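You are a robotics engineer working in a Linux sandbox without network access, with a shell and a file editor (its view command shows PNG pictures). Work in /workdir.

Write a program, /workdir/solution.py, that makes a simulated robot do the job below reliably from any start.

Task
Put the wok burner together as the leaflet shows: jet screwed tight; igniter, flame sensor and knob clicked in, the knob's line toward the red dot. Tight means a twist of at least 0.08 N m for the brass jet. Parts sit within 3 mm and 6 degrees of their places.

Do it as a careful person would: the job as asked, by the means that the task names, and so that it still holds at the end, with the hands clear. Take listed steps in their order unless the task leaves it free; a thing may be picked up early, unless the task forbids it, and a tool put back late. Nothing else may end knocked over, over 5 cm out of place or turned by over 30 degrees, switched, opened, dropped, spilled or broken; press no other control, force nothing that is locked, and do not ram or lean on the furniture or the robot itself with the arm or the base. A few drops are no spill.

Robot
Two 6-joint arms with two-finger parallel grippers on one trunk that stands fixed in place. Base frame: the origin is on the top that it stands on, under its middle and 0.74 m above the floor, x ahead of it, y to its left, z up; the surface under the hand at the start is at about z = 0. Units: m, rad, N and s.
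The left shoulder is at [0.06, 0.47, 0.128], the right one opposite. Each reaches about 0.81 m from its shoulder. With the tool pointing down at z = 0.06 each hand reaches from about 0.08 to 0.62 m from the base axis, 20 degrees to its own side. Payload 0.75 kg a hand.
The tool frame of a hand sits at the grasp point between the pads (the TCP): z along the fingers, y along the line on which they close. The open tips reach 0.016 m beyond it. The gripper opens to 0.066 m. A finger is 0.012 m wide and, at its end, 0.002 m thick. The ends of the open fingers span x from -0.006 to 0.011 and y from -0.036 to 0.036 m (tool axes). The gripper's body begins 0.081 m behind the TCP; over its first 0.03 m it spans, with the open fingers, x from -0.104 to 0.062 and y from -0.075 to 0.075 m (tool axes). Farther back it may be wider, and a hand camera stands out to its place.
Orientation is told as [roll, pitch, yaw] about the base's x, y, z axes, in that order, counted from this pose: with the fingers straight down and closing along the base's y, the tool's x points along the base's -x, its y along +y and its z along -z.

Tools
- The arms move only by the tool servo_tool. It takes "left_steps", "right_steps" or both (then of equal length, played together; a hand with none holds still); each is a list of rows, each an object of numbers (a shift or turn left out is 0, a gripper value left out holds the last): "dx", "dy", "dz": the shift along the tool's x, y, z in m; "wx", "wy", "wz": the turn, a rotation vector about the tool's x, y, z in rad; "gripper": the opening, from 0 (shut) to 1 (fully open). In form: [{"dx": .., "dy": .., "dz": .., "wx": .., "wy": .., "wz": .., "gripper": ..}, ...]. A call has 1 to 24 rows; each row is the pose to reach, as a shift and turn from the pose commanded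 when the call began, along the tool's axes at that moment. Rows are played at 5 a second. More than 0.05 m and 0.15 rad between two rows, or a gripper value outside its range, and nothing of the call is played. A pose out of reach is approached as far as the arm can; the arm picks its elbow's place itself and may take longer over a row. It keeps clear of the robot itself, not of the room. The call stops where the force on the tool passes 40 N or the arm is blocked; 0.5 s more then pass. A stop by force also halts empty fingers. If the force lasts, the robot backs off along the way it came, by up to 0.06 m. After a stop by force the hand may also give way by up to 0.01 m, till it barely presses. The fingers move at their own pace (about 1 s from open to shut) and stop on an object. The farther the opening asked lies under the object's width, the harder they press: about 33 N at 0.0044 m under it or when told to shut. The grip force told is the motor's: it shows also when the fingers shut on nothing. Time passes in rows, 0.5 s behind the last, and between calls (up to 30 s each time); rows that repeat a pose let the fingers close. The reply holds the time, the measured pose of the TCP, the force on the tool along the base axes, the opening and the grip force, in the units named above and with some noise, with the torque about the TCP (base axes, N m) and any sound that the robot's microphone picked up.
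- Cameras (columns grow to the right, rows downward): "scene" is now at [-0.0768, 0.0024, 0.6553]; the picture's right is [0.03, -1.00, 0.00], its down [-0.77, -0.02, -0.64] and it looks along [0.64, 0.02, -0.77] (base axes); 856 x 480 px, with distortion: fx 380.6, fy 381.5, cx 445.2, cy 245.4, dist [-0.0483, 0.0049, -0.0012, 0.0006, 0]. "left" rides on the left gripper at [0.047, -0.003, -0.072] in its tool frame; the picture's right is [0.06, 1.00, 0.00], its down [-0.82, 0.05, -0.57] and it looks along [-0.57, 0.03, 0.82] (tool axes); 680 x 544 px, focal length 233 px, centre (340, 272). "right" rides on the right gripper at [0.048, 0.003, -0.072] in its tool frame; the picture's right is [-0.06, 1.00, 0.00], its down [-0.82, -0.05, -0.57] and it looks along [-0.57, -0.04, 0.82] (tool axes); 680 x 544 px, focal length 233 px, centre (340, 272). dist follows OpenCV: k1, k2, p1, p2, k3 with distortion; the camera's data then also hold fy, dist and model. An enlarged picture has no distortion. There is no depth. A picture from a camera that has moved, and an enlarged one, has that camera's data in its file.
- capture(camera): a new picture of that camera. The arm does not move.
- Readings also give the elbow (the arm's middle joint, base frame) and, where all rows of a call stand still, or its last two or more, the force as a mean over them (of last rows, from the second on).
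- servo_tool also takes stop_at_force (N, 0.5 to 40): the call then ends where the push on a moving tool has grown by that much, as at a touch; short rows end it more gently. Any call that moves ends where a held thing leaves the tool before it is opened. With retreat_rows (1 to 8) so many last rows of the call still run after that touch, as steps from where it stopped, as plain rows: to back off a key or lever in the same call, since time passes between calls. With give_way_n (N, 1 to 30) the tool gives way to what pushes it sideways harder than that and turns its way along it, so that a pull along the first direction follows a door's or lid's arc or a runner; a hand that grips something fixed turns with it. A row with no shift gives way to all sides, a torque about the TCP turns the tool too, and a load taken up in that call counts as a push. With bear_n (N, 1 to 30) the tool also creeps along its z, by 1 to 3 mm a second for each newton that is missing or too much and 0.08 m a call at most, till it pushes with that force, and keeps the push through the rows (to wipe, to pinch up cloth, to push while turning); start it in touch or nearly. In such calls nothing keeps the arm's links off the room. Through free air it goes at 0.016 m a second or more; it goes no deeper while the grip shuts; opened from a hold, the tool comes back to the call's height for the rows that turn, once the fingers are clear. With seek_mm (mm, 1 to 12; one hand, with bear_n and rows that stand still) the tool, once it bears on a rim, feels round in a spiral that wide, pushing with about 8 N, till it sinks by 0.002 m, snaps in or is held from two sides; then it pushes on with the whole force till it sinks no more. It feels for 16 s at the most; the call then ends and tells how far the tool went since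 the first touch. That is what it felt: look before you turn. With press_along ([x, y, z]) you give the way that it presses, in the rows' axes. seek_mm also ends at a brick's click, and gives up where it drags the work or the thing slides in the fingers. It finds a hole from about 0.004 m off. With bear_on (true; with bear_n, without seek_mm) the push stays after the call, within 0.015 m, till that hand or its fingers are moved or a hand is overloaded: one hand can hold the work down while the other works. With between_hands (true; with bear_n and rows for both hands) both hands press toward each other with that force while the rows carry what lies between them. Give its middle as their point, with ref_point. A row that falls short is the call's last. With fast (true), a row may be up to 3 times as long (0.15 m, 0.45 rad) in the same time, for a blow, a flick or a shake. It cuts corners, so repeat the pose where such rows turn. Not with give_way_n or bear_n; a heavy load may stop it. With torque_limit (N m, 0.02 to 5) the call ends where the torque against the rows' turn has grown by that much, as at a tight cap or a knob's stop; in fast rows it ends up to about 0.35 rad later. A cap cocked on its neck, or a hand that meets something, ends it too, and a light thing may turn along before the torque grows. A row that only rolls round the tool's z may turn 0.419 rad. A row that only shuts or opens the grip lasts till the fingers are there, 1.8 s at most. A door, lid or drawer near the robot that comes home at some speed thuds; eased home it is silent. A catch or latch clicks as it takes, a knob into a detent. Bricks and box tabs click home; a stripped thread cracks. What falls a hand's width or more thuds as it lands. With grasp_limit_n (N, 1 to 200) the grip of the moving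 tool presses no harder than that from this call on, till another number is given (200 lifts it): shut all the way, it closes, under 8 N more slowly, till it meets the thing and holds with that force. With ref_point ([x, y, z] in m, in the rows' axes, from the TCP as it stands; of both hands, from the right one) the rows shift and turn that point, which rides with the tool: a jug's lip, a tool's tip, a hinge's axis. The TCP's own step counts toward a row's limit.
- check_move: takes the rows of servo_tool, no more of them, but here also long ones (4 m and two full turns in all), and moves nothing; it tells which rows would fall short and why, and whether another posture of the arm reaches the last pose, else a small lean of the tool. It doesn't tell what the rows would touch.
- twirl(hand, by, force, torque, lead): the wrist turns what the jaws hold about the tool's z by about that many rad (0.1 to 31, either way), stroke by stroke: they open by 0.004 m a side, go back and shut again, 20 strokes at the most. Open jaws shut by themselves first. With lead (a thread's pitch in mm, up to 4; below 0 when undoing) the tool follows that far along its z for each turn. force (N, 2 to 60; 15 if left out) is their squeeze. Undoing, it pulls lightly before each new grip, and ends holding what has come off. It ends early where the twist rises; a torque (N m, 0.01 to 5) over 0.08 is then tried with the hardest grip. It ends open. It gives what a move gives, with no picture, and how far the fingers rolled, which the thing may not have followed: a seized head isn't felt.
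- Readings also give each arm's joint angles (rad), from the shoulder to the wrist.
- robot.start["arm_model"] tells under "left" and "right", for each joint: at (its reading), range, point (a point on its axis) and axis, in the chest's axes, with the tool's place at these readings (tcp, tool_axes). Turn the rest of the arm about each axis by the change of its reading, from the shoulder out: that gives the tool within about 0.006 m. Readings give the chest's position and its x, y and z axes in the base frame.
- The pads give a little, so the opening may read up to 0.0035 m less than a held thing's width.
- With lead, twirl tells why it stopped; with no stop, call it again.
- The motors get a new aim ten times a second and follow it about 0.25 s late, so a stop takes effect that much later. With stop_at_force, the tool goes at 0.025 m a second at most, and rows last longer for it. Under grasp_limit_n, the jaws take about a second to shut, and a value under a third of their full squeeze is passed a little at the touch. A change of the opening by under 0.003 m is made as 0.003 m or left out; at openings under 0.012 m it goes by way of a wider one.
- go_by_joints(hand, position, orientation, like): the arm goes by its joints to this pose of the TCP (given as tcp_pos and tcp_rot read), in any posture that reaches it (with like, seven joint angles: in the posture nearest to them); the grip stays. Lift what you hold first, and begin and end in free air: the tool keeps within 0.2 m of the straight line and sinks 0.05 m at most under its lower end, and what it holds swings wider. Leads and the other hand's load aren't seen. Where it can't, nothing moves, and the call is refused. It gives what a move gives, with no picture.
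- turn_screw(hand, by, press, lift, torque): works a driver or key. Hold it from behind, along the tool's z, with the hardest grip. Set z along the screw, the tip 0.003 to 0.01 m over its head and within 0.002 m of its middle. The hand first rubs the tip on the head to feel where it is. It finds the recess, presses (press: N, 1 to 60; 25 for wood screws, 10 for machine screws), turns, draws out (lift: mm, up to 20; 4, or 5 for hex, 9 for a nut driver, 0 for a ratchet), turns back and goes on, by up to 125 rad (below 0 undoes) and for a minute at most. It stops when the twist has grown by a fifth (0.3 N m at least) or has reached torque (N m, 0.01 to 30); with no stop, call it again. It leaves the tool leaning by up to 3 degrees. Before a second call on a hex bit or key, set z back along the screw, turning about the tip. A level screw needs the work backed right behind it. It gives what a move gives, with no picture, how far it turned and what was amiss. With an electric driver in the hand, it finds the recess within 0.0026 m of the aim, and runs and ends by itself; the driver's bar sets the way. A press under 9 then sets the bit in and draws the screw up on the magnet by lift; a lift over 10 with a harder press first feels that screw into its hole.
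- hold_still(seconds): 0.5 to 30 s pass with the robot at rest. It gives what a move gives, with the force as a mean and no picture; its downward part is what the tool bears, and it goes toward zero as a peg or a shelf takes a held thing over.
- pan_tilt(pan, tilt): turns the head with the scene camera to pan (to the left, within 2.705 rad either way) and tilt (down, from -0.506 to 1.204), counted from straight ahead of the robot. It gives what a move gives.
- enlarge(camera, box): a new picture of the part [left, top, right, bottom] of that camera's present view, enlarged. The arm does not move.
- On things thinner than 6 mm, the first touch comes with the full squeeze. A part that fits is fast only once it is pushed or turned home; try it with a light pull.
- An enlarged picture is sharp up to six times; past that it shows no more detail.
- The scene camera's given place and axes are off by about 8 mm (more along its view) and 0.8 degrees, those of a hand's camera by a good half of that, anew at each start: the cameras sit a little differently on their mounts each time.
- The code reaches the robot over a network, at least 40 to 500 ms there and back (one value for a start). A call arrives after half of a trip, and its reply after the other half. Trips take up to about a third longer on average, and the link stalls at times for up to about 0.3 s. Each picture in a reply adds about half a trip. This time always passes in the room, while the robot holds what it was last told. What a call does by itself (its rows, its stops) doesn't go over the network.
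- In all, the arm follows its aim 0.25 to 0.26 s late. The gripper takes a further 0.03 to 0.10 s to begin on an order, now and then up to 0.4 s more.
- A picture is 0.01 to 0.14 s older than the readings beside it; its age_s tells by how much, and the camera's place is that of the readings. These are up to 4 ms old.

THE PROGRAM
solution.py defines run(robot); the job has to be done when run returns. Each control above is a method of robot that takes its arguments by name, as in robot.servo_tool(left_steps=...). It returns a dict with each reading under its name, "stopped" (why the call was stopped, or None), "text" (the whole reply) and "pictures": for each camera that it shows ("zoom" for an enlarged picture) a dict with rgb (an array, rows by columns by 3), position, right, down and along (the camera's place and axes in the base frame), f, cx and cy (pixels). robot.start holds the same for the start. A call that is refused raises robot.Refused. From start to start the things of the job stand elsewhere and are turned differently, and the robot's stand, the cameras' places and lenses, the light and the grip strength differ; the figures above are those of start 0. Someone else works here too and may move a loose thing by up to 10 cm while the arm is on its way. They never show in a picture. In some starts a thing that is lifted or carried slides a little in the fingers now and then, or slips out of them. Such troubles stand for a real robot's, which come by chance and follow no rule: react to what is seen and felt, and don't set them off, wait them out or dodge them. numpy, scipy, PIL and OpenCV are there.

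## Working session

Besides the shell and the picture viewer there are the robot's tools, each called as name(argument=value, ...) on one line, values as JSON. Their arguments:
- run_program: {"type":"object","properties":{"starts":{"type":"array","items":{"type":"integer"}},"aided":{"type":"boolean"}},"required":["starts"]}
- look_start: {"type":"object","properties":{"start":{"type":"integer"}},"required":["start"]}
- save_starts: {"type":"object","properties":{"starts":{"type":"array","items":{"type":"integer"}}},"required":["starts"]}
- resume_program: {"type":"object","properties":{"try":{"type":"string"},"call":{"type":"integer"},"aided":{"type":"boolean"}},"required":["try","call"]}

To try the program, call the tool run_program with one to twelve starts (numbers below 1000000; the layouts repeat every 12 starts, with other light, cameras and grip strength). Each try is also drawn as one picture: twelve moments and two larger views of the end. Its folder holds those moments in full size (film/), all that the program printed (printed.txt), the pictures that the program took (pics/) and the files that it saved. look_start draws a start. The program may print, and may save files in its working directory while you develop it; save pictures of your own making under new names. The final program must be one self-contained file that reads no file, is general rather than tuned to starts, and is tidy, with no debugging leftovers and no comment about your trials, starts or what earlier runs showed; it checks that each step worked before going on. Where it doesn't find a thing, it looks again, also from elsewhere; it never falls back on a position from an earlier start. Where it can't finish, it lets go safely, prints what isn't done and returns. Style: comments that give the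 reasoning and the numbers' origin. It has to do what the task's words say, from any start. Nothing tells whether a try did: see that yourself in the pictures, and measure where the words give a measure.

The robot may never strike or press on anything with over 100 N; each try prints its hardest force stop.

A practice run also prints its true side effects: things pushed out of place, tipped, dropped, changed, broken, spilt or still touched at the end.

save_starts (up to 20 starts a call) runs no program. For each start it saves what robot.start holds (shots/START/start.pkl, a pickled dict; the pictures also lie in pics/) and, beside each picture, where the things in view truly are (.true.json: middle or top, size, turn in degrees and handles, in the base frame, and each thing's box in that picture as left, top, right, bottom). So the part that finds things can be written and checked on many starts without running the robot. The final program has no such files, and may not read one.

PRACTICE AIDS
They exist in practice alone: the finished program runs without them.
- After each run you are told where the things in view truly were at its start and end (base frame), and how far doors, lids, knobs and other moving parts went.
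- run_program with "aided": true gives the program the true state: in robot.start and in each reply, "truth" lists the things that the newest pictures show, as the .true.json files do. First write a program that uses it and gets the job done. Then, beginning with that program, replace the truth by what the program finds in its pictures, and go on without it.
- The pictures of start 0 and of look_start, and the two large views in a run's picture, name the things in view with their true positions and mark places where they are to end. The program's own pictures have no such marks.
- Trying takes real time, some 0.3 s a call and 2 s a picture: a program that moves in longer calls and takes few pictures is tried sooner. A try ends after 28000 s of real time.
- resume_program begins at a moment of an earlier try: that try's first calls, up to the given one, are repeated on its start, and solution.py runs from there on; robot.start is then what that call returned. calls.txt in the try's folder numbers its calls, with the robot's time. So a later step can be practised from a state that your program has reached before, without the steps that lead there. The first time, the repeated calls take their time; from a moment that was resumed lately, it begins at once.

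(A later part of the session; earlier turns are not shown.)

```bash
cd /workdir && cat src/d_arm.py
```

```text
# ----------------------------------------------------------------------------- an arm

class Trouble(Exception):
    """A step did not work out; the message tells what was seen or felt."""


DOWN = np.diag([-1.0, 1.0, -1.0])       # the tool's axes at roll = pitch = yaw = 0
JOINTS = [0, 1, 3, 4, 5, 6]             # of the seven readings, the third is no joint
# Rows stay a little under the 0.05 m and 0.15 rad that servo_tool takes.
ROW_SHIFT, ROW_TURN, ROWS = 0.047, 0.143, 24
STIFFNESS = np.array([43, 265, 227, 78, 37, 10.4])      # of the joints' servos, N m / rad
RUN_UP = np.array([4, 6, 9, 6, 9, 6]) / 1000            # thrice the scatter of their commands, rad


def tool_axes(yaw, lean=0.0):
    """Fingers down, then leaning toward the heading yaw."""
    return turn(yaw * Z) @ turn(-lean * Y) @ DOWN


class Chain:
    """The kinematics of one arm, from the robot's own model."""

    def __init__(self, start, name):
        model, chest = start["arm_model"][name], np.array(start["chest position"])
        self.zero = np.array(model["at"])[JOINTS]
        self.low, self.high = np.array(model["range"])[JOINTS].T
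        self.points = np.array(model["point"])[JOINTS] + chest
        self.axes = unit(np.array(model["axis"])[JOINTS])
        axes = Rotation.from_matrix(np.array(model["tool_axes"]).T).as_matrix()
        self.tcp = pose(np.array(model["tcp"]) + chest, axes)
        self.shoulder = self.points[1]

    def links(self, q):
        """The tool's pose, and a point and the direction of each joint's axis."""
        M, points, axes = np.eye(4), [], []
        for point, axis, angle in zip(self.points, self.axes, q - self.zero):
            points.append(carry(M, point))
            axes.append(M[:3, :3] @ axis)
            R = turn(axis * angle)
            M = M @ pose(point - R @ point, R)
        return M @ self.tcp, np.array(points), np.array(axes)

    def forward(self, q):
        return self.links(q)[0]

    def jacobian(self, q, point):
        _, points, axes = self.links(q)
        return np.c_[np.cross(axes, point - points), axes].T

    def gravity(self, q):
        """The weight's torque on each joint. Rough masses do: Lag scales the result."""
        T, p, axes = self.links(q)
        masses = ((0.8, 0.3 * p[1] + 0.7 * p[2], 2), (1.1, 0.3 * p[2] + 0.7 * p[4], 3),
                  (0.8, (p[4] + T[:3, 3]) / 2, 5))
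        return sum((np.cross(at - p, -9.8 * mass * Z) * axes).sum(1) * (np.arange(6) < bearers)
                   for mass, at, bearers in masses)

    def solve(self, poses):
        """Joint angles for many tool poses, elbow up and wrist unflipped; NaN out of reach.
        The last three axes meet in a point, which splits the problem in two."""
        def about(axis, angles):
            return Rotation.from_rotvec(np.nan_to_num(angles)[:, None] * axis).as_matrix()

        def swing(axis, a, b):
            a, b = (v - np.multiply.outer(v @ axis, axis) for v in (a, b))
            return np.arctan2(np.cross(a, b) @ axis, (a * b).sum(-1))

        def undo(R, v):
            return np.einsum("nji,nj->ni", R, v)

        a, wrist = self.axes, self.points[4]
        upper, fore = self.points[2] - self.shoulder, wrist - self.points[2]
        to = (poses @ np.r_[carry(inverse(self.tcp), wrist), 1])[:, :3] - self.shoulder
        waist = swing(a[0], np.cross(a[1], Z), to)
        cosine = ((to * to).sum(1) - upper @ upper - fore @ fore) / 2 / length(upper) / length(fore)
        elbow = np.arccos(cosine.clip(-1, 1)) - swing(a[2], upper, fore)
        lift = swing(a[1], upper + about(a[2], elbow) @ fore, undo(about(a[0], waist), to))
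        R = about(a[0], waist) @ about(a[1], lift) @ about(a[2], elbow)
        R = R.transpose(0, 2, 1) @ poses[:, :3, :3] @ self.tcp[:3, :3].T
        sense = np.sign(swing(a[4], a[3], a[5]) * self.zero[4])
        roll = swing(a[3], a[4], sense * np.cross(a[3], R @ a[5]))
        pitch = swing(a[4], a[5], undo(about(a[3], roll), R @ a[5]))
        spin = swing(a[5], a[4], undo(about(a[3], roll) @ about(a[4], pitch), R @ a[4]))
        q = wrap(self.zero + np.c_[waist, lift, elbow, roll, pitch, spin])
        return np.where(abs(cosine)[:, None] < 1, q, np.nan)

    def discomfort(self, q, least=0.3):
        """0 for an easy posture, growing toward a stretched or folded elbow, a straight
        wrist and the joints' ends; infinite where the arm cannot be steered any more."""
        room = np.minimum(q - self.low, self.high - q)
        upper, fore = self.points[2] - self.shoulder, self.points[4] - self.points[2]
        bend = angle_between(upper, fore) + q[:, 2] - self.zero[2]
        tight = np.c_[room / 0.3, bend / 0.8, q[:, 4] / 0.6, (2.9 - bend) / 0.5,
                      (2.2 - abs(q[:, 3])) / 0.9]
        cost = ((1 - tight).clip(0) ** 2).sum(1)
        return np.where((tight > least).all(1), 8 * cost, np.inf)


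class Estimate:
    """Unknown weights of a linear model, learnt measurement by measurement (Kalman)."""

    def __init__(self, mean, deviation):
        self.mean, self.cover = np.array(mean, float), np.diag(np.square(deviation, dtype=float))

    def learn(self, rows, values, noise):
        gain = self.cover @ rows.T @ np.linalg.inv(rows @ self.cover @ rows.T + noise)
        self.mean += gain @ (values - rows @ self.mean)
        self.cover -= gain @ rows @ self.cover


class Lag:
    """How far a joint's command has to lead the joint: a sag under the arm's weight, and a
    friction that grows with that load and changes sides with the way the joint moves."""

    # Per joint, in mrad: offset, sag per N m, friction, friction per N m; typical values
    # of these arms, which each move then corrects.
    TYPICAL = ((0, 0, 2.7, 0), (0, -2.7, 6, 1.5), (0, -1.3, 3.5, 0.6), (0, -15, 2.2, 1),
               (0, -10, 4, 2), (0, 0, 3.5, 0))
    DOUBT = ((1, 0, 0.7, 0), (3, 0.6, 2, 0.5), (3, 0.6, 1.5, 0.4), (1, 6, 0.7, 2), (2, 8, 1, 3),
             (1, 0, 1, 0))

    def __init__(self):
        self.weights = Estimate(np.ravel(self.TYPICAL) / 1000, np.ravel(self.DOUBT) / 1000)

    @staticmethod
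    def terms(torques, ways):
        return block_diag(*np.c_[np.ones(6), torques, ways, ways * abs(torques)])

    def lead(self, torques, ways):
        return self.terms(torques, ways) @ self.weights.mean

    def learn(self, torques, ways, leads, noise, drift, slid):
        """Only joints that slid up to the end of the move tell their lead."""
        self.weights.cover[::4, ::4] += drift ** 2 * np.eye(6)
        self.weights.learn(self.terms(torques, ways)[slid], leads[slid], noise[slid][:, slid])


class Arm:
    """One arm with its hand. All poses are true ones of the fingertips' frame, in the frame
    in which the head saw the burner; the motors' readings are corrected to that."""

    def __init__(self, robot, name):
        self.robot, self.name, self.side = robot, name, 1 if name == "left" else -1
        self.chain, self.lag = Chain(robot.start, name), Lag()
        self.read(robot.start)
        self.command = self.chain.forward(self.q)
        self.aim, self.ways = self.q.copy(), np.zeros(6)
        self.tips = pose((0.003, 0, 0.016))
        self.lens = Lens(robot, name)
        self.mount = inverse(self.command) @ camera_pose(robot.start["pictures"][name])
        self.eye = inverse(self.tips) @ self.mount      # the camera in the hand's frame
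        self.part, self.grip, self.parked = None, None, False
        size = self.error_terms(self.q).shape[1]
        self.errors = Estimate(np.zeros(size), np.ones(size))

    # -- where the hand is

    def read(self, reply):
        # The angles come in steps of 1.5 mrad, the tool's place to 0.1 mm: use both.
        q = np.array(reply[self.name + "_joint angles"])[JOINTS]
        place = self.chain.forward(q)[:3, 3]
        J = self.chain.jacobian(q, place)[:3]
        miss = reply[self.name + "_tcp_pos"] - place
        self.q = q + J.T @ np.linalg.solve(J @ J.T + 0.2 ** 2 * np.eye(3), miss)
        self.gap = reply[self.name + "_width"]
        self.reply = reply

    def view(self, points=None):
        """A picture by the hand's camera. Its given pose is finer than the joints' readings."""
        picture = self.lens.shoot(self.pose @ self.eye, points)
        T = self.chain.forward(self.q)
        J = self.chain.jacobian(self.q, T[:3, 3])
        miss = twist_between(T, camera_pose(picture) @ inverse(self.mount))
        self.q = self.q + np.linalg.lstsq(J, miss, rcond=1e-3)[0]
        return View(picture, self.pose @ self.eye)

    def error_terms(self, q):
        """How the hand's true pose differs from the read one, per unit of each likely cause:
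        joint offsets and their change with the angle, bending, the hand's and the foot's seat."""
        T = self.chain.forward(q) @ self.tips
        J = self.chain.jacobian(q, T[:3, 3])
        foot = np.eye(6)
        foot[:3, 3:] = np.cross(np.eye(3), T[:3, 3] - self.chain.shoulder).T
        return np.hstack([spread(8 * MM, 0.3 * DEG), foot[:, 3:] * 0.8 * DEG, J * 1.5 * DEG,
                          J * np.sin(q) * 0.5 * DEG, J * np.cos(q) * 0.5 * DEG,
                          J * self.chain.gravity(q) / STIFFNESS * 0.3,
                          spread(4 * MM, 0.7 * DEG, 3 * DEG, T[:3, :3])])

    def correction(self, q):
        tips = (self.chain.forward(q) @ self.tips)[:3, 3]
        return motion(self.error_terms(q) @ self.errors.mean, tips)

    def pose_at(self, q):
        return self.correction(q) @ self.chain.forward(q) @ self.tips

    @property
    def pose(self):
        return self.pose_at(self.q)

    def doubt(self):
        terms = self.error_terms(self.q)
        floor = spread(0.7 * MM, 0.25 * DEG) ** 2
        return np.linalg.cholesky(terms @ self.errors.cover @ terms.T + floor)

    def seen_at(self, T, cover):
        """Learns from a true pose. The plain offsets may drift, so the last look counts most."""
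        self.errors.cover[:6, :6] += np.diag([0.05] * 3 + [0.3] * 3) ** 2
        twist = twist_between(self.chain.forward(self.q) @ self.tips, T)
        self.errors.learn(self.error_terms(self.q), twist,
                          9 * cover + spread(0.15 * MM, 0.05 * DEG) ** 2)

    def joints_for(self, poses):
        """Joint angles for many poses, to a few mm: enough to choose among them."""
        tips = inverse(self.chain.forward(self.q)) @ self.pose
        return self.chain.solve(np.asarray(poses) @ inverse(tips))

    def solve(self, T, leeway=6 * DEG):
        """Joint angles for a pose. At the end of its reach the hand leans outward a little."""
        q, leans = self.q, np.arange(0, leeway + 1e-6, 0.5 * DEG)
        for _ in range(3):
            goal = inverse(self.correction(q)) @ T
            axis = unit(np.cross(goal[:3, 3] - self.chain.shoulder, Z))
            goals = np.tile(goal, (len(leans), 1, 1))
            goals[:, :3, :3] = Rotation.from_rotvec(np.outer(leans, axis)).as_matrix() @ goal[:3, :3]
            options = self.chain.solve(goals @ inverse(self.tips))
            usable = np.isfinite(self.chain.discomfort(options, 0.15))
            if not usable.any():
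                raise Trouble(f"the {self.name} hand does not reach {T[:3, 3].round(3)}")
            q = options[usable.argmax()]
        return q

    def reaches(self, poses):
        """Whether it reaches all these poses without the wrist flipping between them."""
        try:
            return np.ptp([self.solve(T) for T in poses], axis=0).max() < 1
        except Trouble:
            return False

    def fingers(self):
        return Body(fingers(self.gap), self.pose)

    def limbs(self):
        """The hand, and upper arm and forearm as rods, for what they hide from the head."""
        points = self.chain.links(self.q)[1]
        return [self.fingers(), Body(PALM, self.pose)] + [
            Body([peg(38, -25, length(b - a) / MM + 25)], pose(a, turn_onto(Z, unit(b - a))))
            for a, b in ((points[1], points[2]), (points[2], points[4]))]

    # -- moving it

    def call(self, control, **arguments):
        reply = getattr(self.robot, control)(**arguments)
        self.read(reply)
        return reply

    def send(self, aims, gap=None, **options):
        """Plays joint commands as rows of servo_tool, split to its limits."""
        poses, before, last = [], self.aim, self.command
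        for aim in aims:
            T = self.chain.forward(aim)
            step = twist_between(last, T)
            count = int(max(length(step[:3]) / ROW_SHIFT, length(step[3:]) / ROW_TURN)) + 1
            between = [before + (aim - before) * k / count for k in range(1, count + 1)]
            poses += [(q, blend(last, T, (k + 1) / count)) for k, q in enumerate(between)]
            before, last = aim, T
        for first in range(0, len(poses), ROWS):
            rows = []
            for aim, T in poses[first:first + ROWS]:
                step = twist_of(inverse(self.command) @ T, np.zeros(3))
                rows.append(dict(zip(("dx", "dy", "dz", "wx", "wy", "wz"), step.tolist())))
            if gap is not None:
                rows[0]["gripper"] = float(np.clip(gap / OPEN, 0, 1))
            reply = self.call("servo_tool", **{self.name + "_steps": rows}, **options)
            self.aim, self.command = aim, T
            if reply["stopped"]:
                self.lose_command()
                raise Trouble(f"the {self.name} arm was stopped: {reply['stopped']}")

    def lose_command(self):
        """After a stop the robot holds the arm about where it is."""
        self.ways = np.zeros(6)
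        self.aim = self.q + self.lag.lead(self.chain.gravity(self.q), self.ways)
        self.command = self.chain.forward(self.aim)

    def jump(self, q):
        """Goes by the joints. That also makes the commanded pose known again exactly."""
        T = self.chain.forward(q)
        angles = Rotation.from_matrix(T[:3, :3] @ DOWN).as_euler("xyz")
        self.call("go_by_joints", hand=self.name, position=T[:3, 3].tolist(),
                  orientation=angles.tolist(), like=np.insert(q, 2, 0).tolist())
        self.aim, self.command, self.ways = q.copy(), T, np.zeros(6)

    def leading(self, path):
        """The commands under which the joints really run along the path. The robot's own
        commands scatter by a few mrad, so a joint that is to stay is kept amid its friction."""
        path = np.array([self.q, *path])
        aims, moving = [], np.ptp(path, axis=0) > 0.0015
        for before, q in zip(path, path[1:]):
            self.ways = np.where(abs(q - before) > 1e-4, np.sign(q - before), self.ways) * moving
            aims.append(q + self.lag.lead(self.chain.gravity(q), self.ways))
        return aims + aims[-1:]     # one row more lets the arm come to rest

    def follow(self, path, gap=None):
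        """Runs along a path of joint angles through free air, and learns from where it ends."""
        way = np.array([self.q, *path])
        self.send(self.leading(path), gap)
        slid = (self.ways * (self.q - way)).max(0) > RUN_UP / 2
        # That scatter turns the tool by some 3 mrad but shifts it by only a third of a mm.
        scatter = np.linalg.solve(self.chain.jacobian(self.q, self.command[:3, 3]),
                                  spread(0.35 * MM, 0.003))
        drift = 0.0004 + 0.004 * min(length(way[-1] - way[0]), 0.5)
        self.lag.learn(self.chain.gravity(self.q), self.ways, self.aim - self.q,
                       scatter @ scatter.T, drift, slid)

    def line(self, T, step):
        """Joint angles on the way to a near pose: over a few cm that way is straight."""
        goal, twist = self.solve(T), twist_between(self.pose, T)
        if abs(goal - self.q).max() > 1:
            raise Trouble(f"the {self.name} wrist would have to flip")
        count = int(max(length(twist[:3]), length(twist[3:]) / 5) / step) + 2
        return list(np.linspace(self.q, goal, count)[1:])

    def move(self, T, step=12 * MM):
        self.follow(self.line(T, step))

    def feel(self, T, step=4 * MM):
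        """Moves straight to a pose that may lie beyond a touch."""
        self.send(self.leading(self.line(T, step)))

    def approach(self, T, back, within):
        """Comes to pose T from the offset back. Only a joint that slides ends where it is
        told, so all get a run-up; what is learnt from a miss corrects the next attempt."""
        goal = self.solve(T)
        way = goal - self.solve(shifted(T, back))
        before = goal - np.copysign(np.maximum(abs(way), RUN_UP), way)
        for attempt in range(4):
            self.follow([before, before, (before + goal) / 2, goal])
            if length((T - self.pose)[:3, 3] / within) < 1 + 0.3 * attempt:
                break

    def push(self, force):
        """Leans on what the hand touches with this force. The joints are springs, so a mere
        shift of the command would push sideways as well."""
        torques = self.chain.jacobian(self.q, self.pose[:3, 3])[:3].T @ force
        self.ways = np.clip(torques / STIFFNESS / 0.005, -1, 1)
        aim = self.q + torques / STIFFNESS + self.lag.lead(self.chain.gravity(self.q), self.ways)
        self.send([(self.aim + aim) / 2, aim, aim])

    def swing(self, corners, pace=0.95):
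        """Joint angles through some postures, a row apart, slower at both ends."""
        path = np.vstack([np.linspace(a, b, 5, False) for a, b in zip(corners, corners[1:])]
                         + [corners[-1]])
        poses = [self.chain.forward(q) for q in path]
        twists = [twist_between(A, B) for A, B in zip(poses, poses[1:])]
        rows = np.cumsum([0] + [max(length(t[:3]) / ROW_SHIFT, length(t[3:]) / ROW_TURN, 1e-6)
                                for t in twists])
        speeds = np.r_[0.4, np.ones(int(rows[-1] / pace + 0.3)), 0.4]
        marks = rows[-1] * speeds.cumsum() / speeds.sum()
        return list(np.transpose([np.interp(marks, rows, angles) for angles in path.T]))

    def jaws(self, gap):
        self.send([self.aim], gap)
```

```bash
cd /workdir && cat src/e_find.py src/f_plan.py
```

```text
# ----------------------------------------------------------------------------- finding parts

# Brightness, red over green and green over blue (logarithms): the middle and the spread of
# each paint, wide enough for daylight, lamplight and shade.
COLOURS = {"brass": ((4.55, 0.22, 0.6), (0.45, 0.2, 0.2)),
           "copper": ((4.85, 0.42, 0.4), (0.45, 0.17, 0.25)),
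           "white": ((5.35, 0, 0), (0.28, 0.12, 0.12)),
           "grey": ((4.75, 0.08, 0.08), (0.35, 0.12, 0.12)),
           "black": ((4.2, -0.05, -0.08), (0.5, 0.13, 0.16)),
           "green": ((4.95, -0.45, -0.1), (0.45, 0.15, 0.15)),
           "red": ((4.7, 1, -0.05), (0.5, 0.3, 0.3))}
SURE, FAINT = 0.55, 0.3    # shares of a part's edges: wood grain and clutter give under 0.4
UPRIGHT = 0.03              # decides between upright and upside down where both fit alike


def tones(logs):
    return logs @ np.array([[1 / 3, 1, 0], [1 / 3, -1, 1], [1 / 3, 0, -1]], np.float32)


def likeness(values, middle, width):
    return np.exp(-0.5 * (((values - middle) / width) ** 2).sum(-1))


def paint_match(views, part, blockers):
    """How much of the part's visible surface has the part's colour."""
    found = [0.0]
    for view in views:
        rays = unit(carry(part.T, part.middle + 0.9 * (part.skin - part.middle)) - view.eye)
        depth = part.cut(view.eye, rays)
        free = depth < first_cut(blockers, view.eye, rays)
        points = view.eye + rays[free] * depth[free, None]
        u, v = view.project(points[view.shows(points)])[0].round().astype(int).T
        found += list(likeness(tones(view.level(0)[v, u]), *COLOURS[part.colour]))
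    return float(np.mean(found))


def credible(support, views, part, blockers):
    """Clear edges are enough, since glossy paint mirrors its surroundings; faint ones
    need the right colour too."""
    return support + min(paint_match(views, part, blockers), SURE - FAINT) > SURE + 0.05


class Chart:
    """Views from one place, laid flat as a map of the table, for the search by colour."""

    CELL = 2 * MM

    def __init__(self, views, tops):
        self.views, self.eye = views, views[0].eye
        x, y = np.mgrid[0.02:0.74:self.CELL, -0.7:0.74:self.CELL]
        self.points = np.dstack([x, y, tops.T[2, 3] + (BOARD + 8) * MM + 0 * x]).astype(np.float32)
        self.tones, seen = np.zeros_like(self.points), np.zeros(x.shape, bool)
        for view in views:
            u, v = (view.project(self.points)[0] / 2).astype(np.float32).transpose(2, 0, 1)
            shown = view.shows(self.points)
            self.tones[shown] = tones(cv2.remap(view.level(1), u, v, cv2.INTER_LINEAR)[shown])
            seen |= shown
        rays = unit(self.points - self.eye).reshape(-1, 3)
        heights = self.eye[2] + rays[:, 2] * tops.cut(self.eye, rays) - tops.T[2, 3]
        heights = (heights.reshape(x.shape) / MM).round()
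        # A spot is odd where it differs from the surface that belongs there: the steel, the
        # base's sides, the board, the table, or the dark plates under the arms.
        plates = (x < 0.165) & (abs(abs(y) - 0.46) < 0.105)
        surfaces = [(heights == 0, 5), ((heights < 0) & (heights > BOARD), 5), (heights == BOARD, 5),
                    ((heights == TABLE) & ~plates, 13), (plates & (y > 0), 13), (plates & (y < 0), 13)]
        self.odd = (seen & (heights >= TABLE)).astype(np.float32)
        for area, doubt in surfaces:
            if (area & seen).any():
                near = ndimage.maximum_filter(area, doubt)
                self.odd[near] *= 1 - self.plainness(area & seen)[near]

    def plainness(self, area):
        """How like its surface each spot is. Shade is followed by a mean over some 30 mm
        that leaves out what stands out."""
        ground = np.median(self.tones[area], axis=0)
        for _ in range(3):
            weights = area * (likeness(self.tones, ground, (0.2, 0.04, 0.07)) + 1e-3)
            sums = np.dstack([self.tones * weights[..., None], weights]).astype(np.float32)
            sums = cv2.blur(cv2.blur(sums, (31, 31)), (31, 31))
            ground = sums[..., :3] / (sums[..., 3:] + 1e-9)
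        return likeness(self.tones, ground, (0.25, 0.05, 0.08))

    def spots(self, colour, inner, outer, blockers, count):
        """Rays to the likeliest patches of that colour with the shape of that ring or disc."""
        patches = self.odd * likeness(self.tones, *COLOURS[colour])
        known = patches > 0.05
        known[known] = np.isfinite(first_cut(blockers, self.eye, unit(self.points[known] - self.eye)))
        patches[ndimage.binary_dilation(known)] = 0
        half = int(outer / self.CELL) + 9
        x, y = self.CELL * np.mgrid[-half:half + 1, -half:half + 1]
        radii, sectors = np.hypot(x, y), (np.arctan2(y, x) % np.pi * 6 / np.pi).astype(int)
        on, *around = (cv2.filter2D(patches, -1, area / area.sum()) for area in (
            (radii >= inner) & (radii <= outer),
            *((radii > outer + 8 * MM) & (sectors == k) for k in range(6))))
        # A stripe, such as the board's edge, goes on to both sides; a part does not.
        merit = cv2.GaussianBlur(on - 0.9 * np.max(around, axis=0), (0, 0), 1.5)
        peaks = np.nonzero((merit == ndimage.maximum_filter(merit, 9)) & (merit > 0.02))
        best = np.argsort(-merit[peaks])[:count]
        return list(zip(merit[peaks][best], unit(self.points[peaks][best] - self.eye)))


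def leaning(tilts, step):
    """Rotations that tip a part by each tilt in all directions, about a step apart."""
    return [turn(way * Z) @ turn(tilt * Y) for tilt in tilts
            for way in np.linspace(0, 2 * np.pi, int(2 * np.pi * np.sin(tilt) / step) + 1, False)]


def attitudes(part, level):
    """How a part may lie on a level top, or else leaning on something."""
    if part.name == "pan support":
        return [turn(way * Z) @ turn(side * X) for way in np.arange(0, 360, 6) * DEG
                for side in (np.pi / 2, -np.pi / 2)]
    step = min(4 * MM / part.radius, 14 * DEG)
    if level:
        return leaning(part.rests, step)
    # The board's edge lifts one side of a part by 12 mm.
    tilts = np.arange(0, np.pi, step)
    near = abs(tilts[:, None] - part.rests).min(1) < 17 * MM / part.radius
    return leaning(tilts[near], step)


def spin_marks(views, part, T, blockers):
    """Turns a part about its axis to where its spokes or its line show."""
    def merit(angle):
        marks = part.marks.at(T @ pose(rotation=turn(angle * Z)))
        traces = [Trace(view, [marks], [part.outline.at(T), *blockers], T[:3, 3]) for view in views]
        return sum(len(trace.points) * (trace.scores(np.zeros((1, 6)), MM)[0] - 0.2)
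                   for trace in traces if len(trace.points))
    return T @ pose(rotation=turn(Z * max(np.arange(0, 360 / part.folds, 5) * DEG, key=merit)))


class Sighting:
    """A part fitted to some views, starting from pose T that is off by about shift and tilt."""

    def __init__(self, views, part, T, blockers, shift, tilt, spun=False):
        centre = carry(T, part.middle)
        unsure = spread(shift, tilt, tilt if part.folds and not spun else 1e-4, T[:3, :3])
        grain = float(np.clip(max(shift, tilt * part.radius) / 2, 0.7 * MM, 2 * MM))
        model = part.outline if spun else part
        fit = Fit(views, [model.at(T)], blockers, centre, unsure, grain)
        if spun:
            T = spin_marks(views, part, fit.M @ T, blockers)
            fit = Fit(views, [part.at(T)], blockers, carry(T, part.middle),
                      spread(shift, tilt, 5 * DEG, T[:3, :3]), MM, search=False)
        self.T, self.support, self.cover = fit.M @ T, fit.support, fit.cover
        # Few edges agree by chance more easily than many.
        self.merit = fit.support * fit.count / (fit.count + 6) + UPRIGHT * self.T[2, 2]


def recognise(views, part, centre, rotations, blockers, possible):
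    """The best sighting of the part near a point, in any of these rotations."""
    view = min(views, key=lambda v: abs(v.project(centre)[0] / v.size - 0.5).max())
    reach = np.clip(part.radius, 15 * MM, 22 * MM)     # a half hidden patch lies off the middle
    steps = np.arange(-reach, reach, 1.4 * MM)
    across = turn_onto(Z, unit(centre - view.eye))[:, :2]
    shifts = np.array(list(itertools.product(steps, steps))) @ across.T
    near = centre + (part.skin - part.middle) * 1.2
    hiding = [body for body in blockers if isinstance(body, Part)
              and np.isfinite(body.cut(near, unit(view.eye - near))).any()]
    tried = []
    for R in rotations:
        T = part.about(centre, R)
        trace = Trace(view, [part.outline.at(T)], hiding, centre)
        if len(trace.points):
            scores = trace.scores(np.c_[shifts, 0 * shifts], 1.5 * MM, 80)
            tried.append((scores.max() + UPRIGHT * R[2, 2], shifted(T, shifts[scores.argmax()])))
    views = [v for v in views if v.shows(carry(part.about(centre, np.eye(3)), part.skin)).any()]
    sightings = []
    for _, T in sorted(tried, key=lambda entry: -entry[0])[:40]:
        if len(sightings) < 4 and possible(T) and all(
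                angle_between(T[:3, 2], other.T[:3, 2]) > 2 * MM / part.radius
                for other in sightings):
            sightings.append(Sighting(views, part, T, blockers, 2 * MM, 3 * MM / part.radius,
                                      bool(part.marks)))
    return max(sightings, key=lambda sighting: sighting.merit, default=None)


class Bench:
    """What is known of the burner, of the furniture around it and of the parts."""

    def __init__(self, burner, shoulders):
        self.burner, self.parts = burner, kit()
        self.fittings, self.tops = Body(FITTINGS, burner), Body(TOPS, burner)
        self.stands, self.leaflet = Body(STANDS, burner), Body([LEAFLET], burner)
        self.feet = [Body([peg(75, -128, 40)], pose(shoulder)) for shoulder in shoulders]

    def things(self, but=None):
        """All that stands on the tops."""
        return [self.fittings, self.stands] + [
            part for part in self.parts if part is not but and part.T is not None]

    def solids(self, but=None):
        return [self.tops, *self.things(but)]

    def obstacles(self, but=None):
        return [*self.things(but), self.leaflet, *self.feet]

    def free(self, part, seats):
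        """Those of some seats on the burner or board that no other part is in."""
        taken = [other.T[:3, 3] for other in self.things(part)[2:] if other.name == part.name]
        return [T for T in self.burner @ np.array(seats)
                if all(length(T[:3, 3] - foot) > 20 * MM for foot in taken)]

    def grounded(self, part, T, eye):
        """Slides a part along the line of sight till it rests on something, as one picture
        tells its direction far better than its distance. None if it could not lie so."""
        bearers = [self.tops, self.fittings, self.stands] + [
            other for other in self.parts if other.seat is not None]
        skin = carry(T, part.skin[::len(part.skin) // 300 + 1])
        shifts = np.arange(-24, 24, 0.8)[:, None] * MM * unit(carry(T, part.middle) - eye)
        room = distances(bearers, (skin + shifts[:, None]).reshape(-1, 3), 4 * MM)
        room = room.reshape(len(shifts), -1)
        # Of two touches the farther one counts: a part may lie tucked behind an edge.
        best = (abs(room.min(1)) - 0.08 * MM * np.arange(len(shifts))).argmin()
        feet = skin[room[best] < 3 * MM] - carry(T, part.middle)
        ways = np.array([heading(k * 30 * DEG) for k in range(12)])
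        if abs(room[best].min()) < 1.5 * MM and (feet @ ways.T).max(0).min() > -4 * MM:
            return shifted(T, shifts[best])
        return None

    def heights(self, points, but=None):
        """How high whatever stands under these points reaches."""
        above = np.atleast_2d(points) * [1, 1, 0] + 0.3 * Z
        return 0.3 - first_cut(self.solids(but), above, 0 * above - Z)

    def level_around(self, part, centre):
        around = [centre + share * part.radius * heading(k * 22.5 * DEG)
                  for k in range(16) for share in (0.5, 1.1)]
        return np.ptp(self.heights(around, part).clip(-1)) < 2 * MM

    def search(self, chart, part, hiders):
        """Poses in which the chart's views may show the part, the likeliest first."""
        blockers, found = self.solids(part) + hiders, []
        radii = np.linalg.norm(part.skin[:, :2] - part.middle[:2], axis=1)
        spots = chart.spots(part.colour, radii.min() - 4 * MM, max(radii.max(), 8 * MM),
                            self.obstacles(part) + hiders, 6)
        for patch, ray in spots:
            ground = self.tops.cut(chart.eye, ray[None])[0]
            if np.isinf(ground) or (found and patch < 0.5 * spots[0][0]):
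                continue
            centre = chart.eye + ray * (ground + 9 * MM / ray[2])
            rotations = attitudes(part, self.level_around(part, centre))
            seen = recognise(chart.views, part, centre, rotations, blockers,
                             lambda T: self.grounded(part, T, chart.eye) is not None)
            if seen and seen.merit > FAINT:
                paint = paint_match(chart.views, part.at(seen.T), blockers)
                T = self.grounded(part, seen.T, chart.eye)
                if paint > 0.15 and T is not None and distances(
                        self.things(part), carry(T, part.skin), MM).min() > -3 * MM:
                    found.append((seen.merit + 0.4 * patch + 0.2 * paint, T))
        self.last_merit = sorted([f[0] for f in found])[::-1]
        return [T for _, T in sorted(found, key=lambda entry: -entry[0])]


# ----------------------------------------------------------------------------- planning

ROOM = 12 * MM      # the fingers come this much wider than the part
BACK = 45 * MM      # from this far back along its fingers the hand looks, comes and leaves
ABOVE = 15 * MM     # a part is lifted this far clear before it travels
HANDLING = 1.5      # what one more taking or setting down costs, against awkward postures

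Grip = collections.namedtuple("Grip", "G width cost")      # G: the hand in the part's frame
Leg = collections.namedtuple("Leg", "arm grip start goal final")


def opening(grip):
    return min(grip.width + ROOM, OPEN)


@functools.lru_cache(None)
def grips(part):
    """All ways to hold a part, with the hand tipped about its closing line in steps."""
    found, body = [], part.at(np.eye(4))
    for rank, (middle, width, ways, bites) in enumerate(part.holds):
        for way, tilt, bite in itertools.product(ways, np.arange(-180, 180, 7.5), bites):
            R = tool_axes(way * DEG, tilt * DEG)
            G = pose((middle + bite * R[:, 2]) * MM, R)
            if body.distance(carry(G, hand_cloud(round(width))), MM).min() > -1.5 * MM:
                found.append(Grip(G, width * MM, 0.5 * rank + 0.2 * (bites[0] - bite)))
    return found


def alike(part, T):
    """The poses in which the part looks the same as in T."""
    if not part.folds:
        if part.reversible and T[2, 2] < -0.5:
            T = part.about(carry(T, part.middle), T[:3, :3] @ DOWN)
        # Begin with a level closing line, which is the only good one for a lying part.
        T = T @ pose(rotation=turn(Z * bearing(T[2, :3])))
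    angles = np.linspace(0, 2 * np.pi, part.folds or 24, False)
    return np.array([T @ pose(rotation=turn(angle * Z)) for angle in angles])


class Planner:
    """Chooses hands, grips, stopovers and ways through the air."""

    def __init__(self, bench, arms, eye):
        self.bench, self.arms, self.eye = bench, arms, eye

    def awkwardness(self, arm, hands, width):
        """A quick cost of many hand poses: infinite out of reach or with a corner in a top."""
        cost = np.full(hands.shape[:-2], np.inf)
        likely = (hands[..., 2, 2] < -0.2) & (abs(hands[..., 2, 1]) < 0.6)
        H = hands[likely]
        if len(H):
            q = arm.joints_for(H)
            value = (arm.chain.discomfort(q) + np.arccos(-H[:, 2, 2].clip(-1)) ** 2
                     + np.nan_to_num(0.1 * abs(q[:, 3]) + 0.05 * abs(q[:, 5])))
            some = np.flatnonzero(np.isfinite(value))
            corners = np.vstack([solid.corners for solid in fingers(width)[:2] + PALM])
            points = corners @ H[some, :3, :3].transpose(0, 2, 1) + H[some, None, :3, 3]
            room = self.bench.tops.distance(points.reshape(-1, 3), MM)
            value[some[(room.reshape(points.shape[:2]) < -0.3 * MM).any(1)]] = np.inf
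            cost[likely] = value
        return cost

    def crowding(self, arm, part, T, grip):
        """The cost of how near the open hand comes to other things, at the part, backed off
        and lifted. The wish for room grows from the fingertips back, as the hand may be
        turned a few degrees from where it is thought to be."""
        H = T @ grip.G
        poses = [H, H @ pose(-BACK * Z), shifted(H, (part.depth + ABOVE) * Z)]
        cloud, tight = hand_cloud(round(opening(grip) / MM)), []
        points = np.vstack([carry(hand, cloud) for hand in poses])
        for bodies, least in (([self.bench.tops], 1.5 * MM), (self.bench.obstacles(part), 5 * MM)):
            wish = np.tile(least + np.minimum(-0.12 * cloud[:, 2], 12 * MM), len(poses))
            tight.append(((distances(bodies, points, 18 * MM) + 0.8 * MM) / wish).min())
        if min(tight) < 0.3 or not arm.reaches(poses):
            return np.inf
        hidden = Body(fingers(grip.width) + PALM, H).cut(T[:3, 3], unit([self.eye - T[:3, 3]]))
        return 4 * ((1 - np.array(tight)).clip(0) ** 2).sum() + 0.7 * np.isfinite(hidden[0])

    def stopovers(self, part):
        """Free places to set the part down for a new grip, each with its cost. Near the
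        steel top's edge the hand can come in flat, which turning a part over needs."""
        bench = self.bench
        if part.name == "pan support":
            return [(T, 0.0) for T in bench.free(part, SLOTS + RACKS)]
        spots = [(x, side * y, z) for side in (1, -1) for x, y, z in (
            (-60, 25, 0), (-122, 45, 0), (-122, 98, 0), (-32, 100, 0), (32, 100, 0),
            (-110, 200, BOARD), (-20, 215, BOARD), (-245, 40, TABLE), (-245, 130, TABLE))]
        lying = leaning([np.pi / 2], 31 * DEG) if np.pi / 2 in part.rests else []
        found = []
        for spot, R in itertools.product(spots, [np.eye(3)] * (0 in part.rests) + lying):
            rise = -((part.skin - part.middle) @ R[2]).min()
            T = bench.burner @ part.about(np.array(spot) * MM + rise * Z, R)
            if distances(bench.obstacles(part), carry(T, part.skin)).min() > 8 * MM and (
                    bench.level_around(part, carry(T, part.middle))):
                # A part with a mark can be left in several turns; a lying one may roll.
                turns = np.linspace(0, 2 * np.pi / part.folds, 6, False) if (
                    part.folds and R[2, 2] > 0.5) else [0]
                found += [(T @ pose(rotation=turn(a * Z)), 0.3 * (1 - R[2, 2])) for a in turns]
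        return found

    def leg(self, part, seat, shunned):
        """The first carry on the cheapest way to the seat. Places and grips make a graph; its
        edges get their slow cost, the crowding, only once a cheapest way runs over them."""
        choices = grips(part)
        G, own = np.array([g.G for g in choices]), np.array([g.cost for g in choices])

        def table(placings, extra):
            hands = placings[:, None] @ G
            return extra + HANDLING + np.hstack(
                [self.awkwardness(arm, hands, choices[0].width) + own / 2 for arm in self.arms])

        def cheapest():
            best = np.inf, None
            for tried in itertools.count():
                least = np.array([t.min(0) for t in tables])
                nodes, ways = np.nonzero(np.isfinite(least))
                graph = sparse.csr_matrix((least[nodes, ways], (nodes, len(tables) + ways)),
                                          (sum(least.shape),) * 2)
                hope, onward = sparse.csgraph.dijkstra(graph, False, 1, True)
                if best[0] <= hope[0] + 0.004 * tried:     # ever less choosy as the search drags on
                    return best
                node, steps = 0, []
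                while node != 1:
                    way, after = onward[node] - len(tables), onward[onward[node]]
                    steps += [(end, tables[end][:, way].argmin(), way) for end in (node, after)]
                    node = after
                for node, k, way in set(steps) - checked:
                    arm, grip = self.arms[way // len(G)], choices[way % len(G)]
                    tables[node][k, way] += self.crowding(arm, part, places[node][k], grip)
                checked.update(steps)
                total = sum(tables[node][k, way] for node, k, way in steps)
                if total < best[0]:
                    best = total, steps

        places, checked = [alike(part, part.T), alike(part, seat)], set()
        tables = [table(placings, 0.0) for placings in places]
        if part.fastening:
            tables[1] += tables[1] - HANDLING       # pressing and turning want an easy posture
        if part.fastening == "thread":
            # The wrist turns about the fingers' line, which therefore has to be the thread's.
            tables[1] += np.tile(np.where(G[:, 2, 2] < -0.99, 600 * (1 + G[:, 2, 2]), np.inf), 2)
        for H in shunned:
            # A grip that has failed makes its neighbours (within about 25 degrees) dearer.
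            agreement = ((places[0][:, None] @ G)[..., :3, :3] * H[:3, :3]).sum((2, 3))
            tables[0] += np.tile(1.0 * (agreement > 2.8), 2)
        total, steps = cheapest()
        if total > tables[0].min() + tables[1].min() + 2 * HANDLING:
            for T, extra in self.stopovers(part):
                places.append(alike(part, T))
                tables.append(table(places[-1], extra))
            total, steps = cheapest()
        if steps is None:
            raise Trouble(f"no hand can bring the {part.name} to its place")
        self.debug = total, len(checked), [(n, self.arms[w // len(G)].name, places[n][k], choices[w % len(G)], tables[n][k, w]) for n, k, w in steps]
        (_, first, way), (node, second, _) = steps[:2]
        return Leg(self.arms[way // len(G)], choices[way % len(G)], places[0][first],
                   places[node][second], node == 1)

    def route(self, arm, T, gap):
        """Joint angles on a free way to pose T, no higher than need be, in case the load
        should slip out."""
        cloud = hand_cloud(round(gap / MM))[::2]
        if arm.part:
            load = arm.part.skin[::len(arm.part.skin) // 150 + 1]
            cloud = np.vstack([cloud, carry(inverse(arm.grip.G), load)])
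        bodies = [self.bench.tops, *self.bench.obstacles(arm.part)]

        def room(path):
            hands = [arm.pose_at(q) for q in path]
            points = np.vstack([carry(hand, cloud) for hand in hands])
            return distances(bodies, points, ABOVE).reshape(len(path), -1).min(1)

        ends, best = [arm.pose, T], (-np.inf, None)
        first, last = arm.q, arm.solve(T)
        at_ends = room([first, last])
        low = min(H[2, 3] for H in ends)
        options = itertools.product(np.arange(0, 0.2, 0.02), (0, 0.05, 0.1, 0.17))
        for rise, pull in sorted(options, key=sum):
            try:
                vias = [arm.solve(shifted(H, max(low + rise - H[2, 3], 0) * Z), 0.7) for H in ends]
                middle = arm.pose_at(np.mean(vias, axis=0))
                inward = unit((arm.chain.shoulder - middle[:3, 3]) * [1, 1, 0])
                middle = shifted(middle, pull * inward + max(low + rise - middle[2, 3], 0) * Z)
                corners = [first, vias[0], arm.solve(middle, 0.7), vias[1], last]
            except Trouble:
                continue
            path = arm.swing(corners, 0.5)
            way = np.cumsum([0] + [length(b - a) for a, b in zip(path, path[1:])])
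            # Near its ends the way can have no more room than they have.
            wish = np.minimum(at_ends[0] + 0.05 * way, at_ends[1] + 0.05 * (way[-1] - way))
            spare = (room(path) - np.minimum(wish, ABOVE)).min()
            if spare > best[0]:
                best = spare, corners
            if spare > -2 * MM:
                break
        if best[0] < -9 * MM:
            raise Trouble(f"the {arm.name} hand has no free way to {T[:3, 3].round(3)}")
        return arm.swing(best[1])
```

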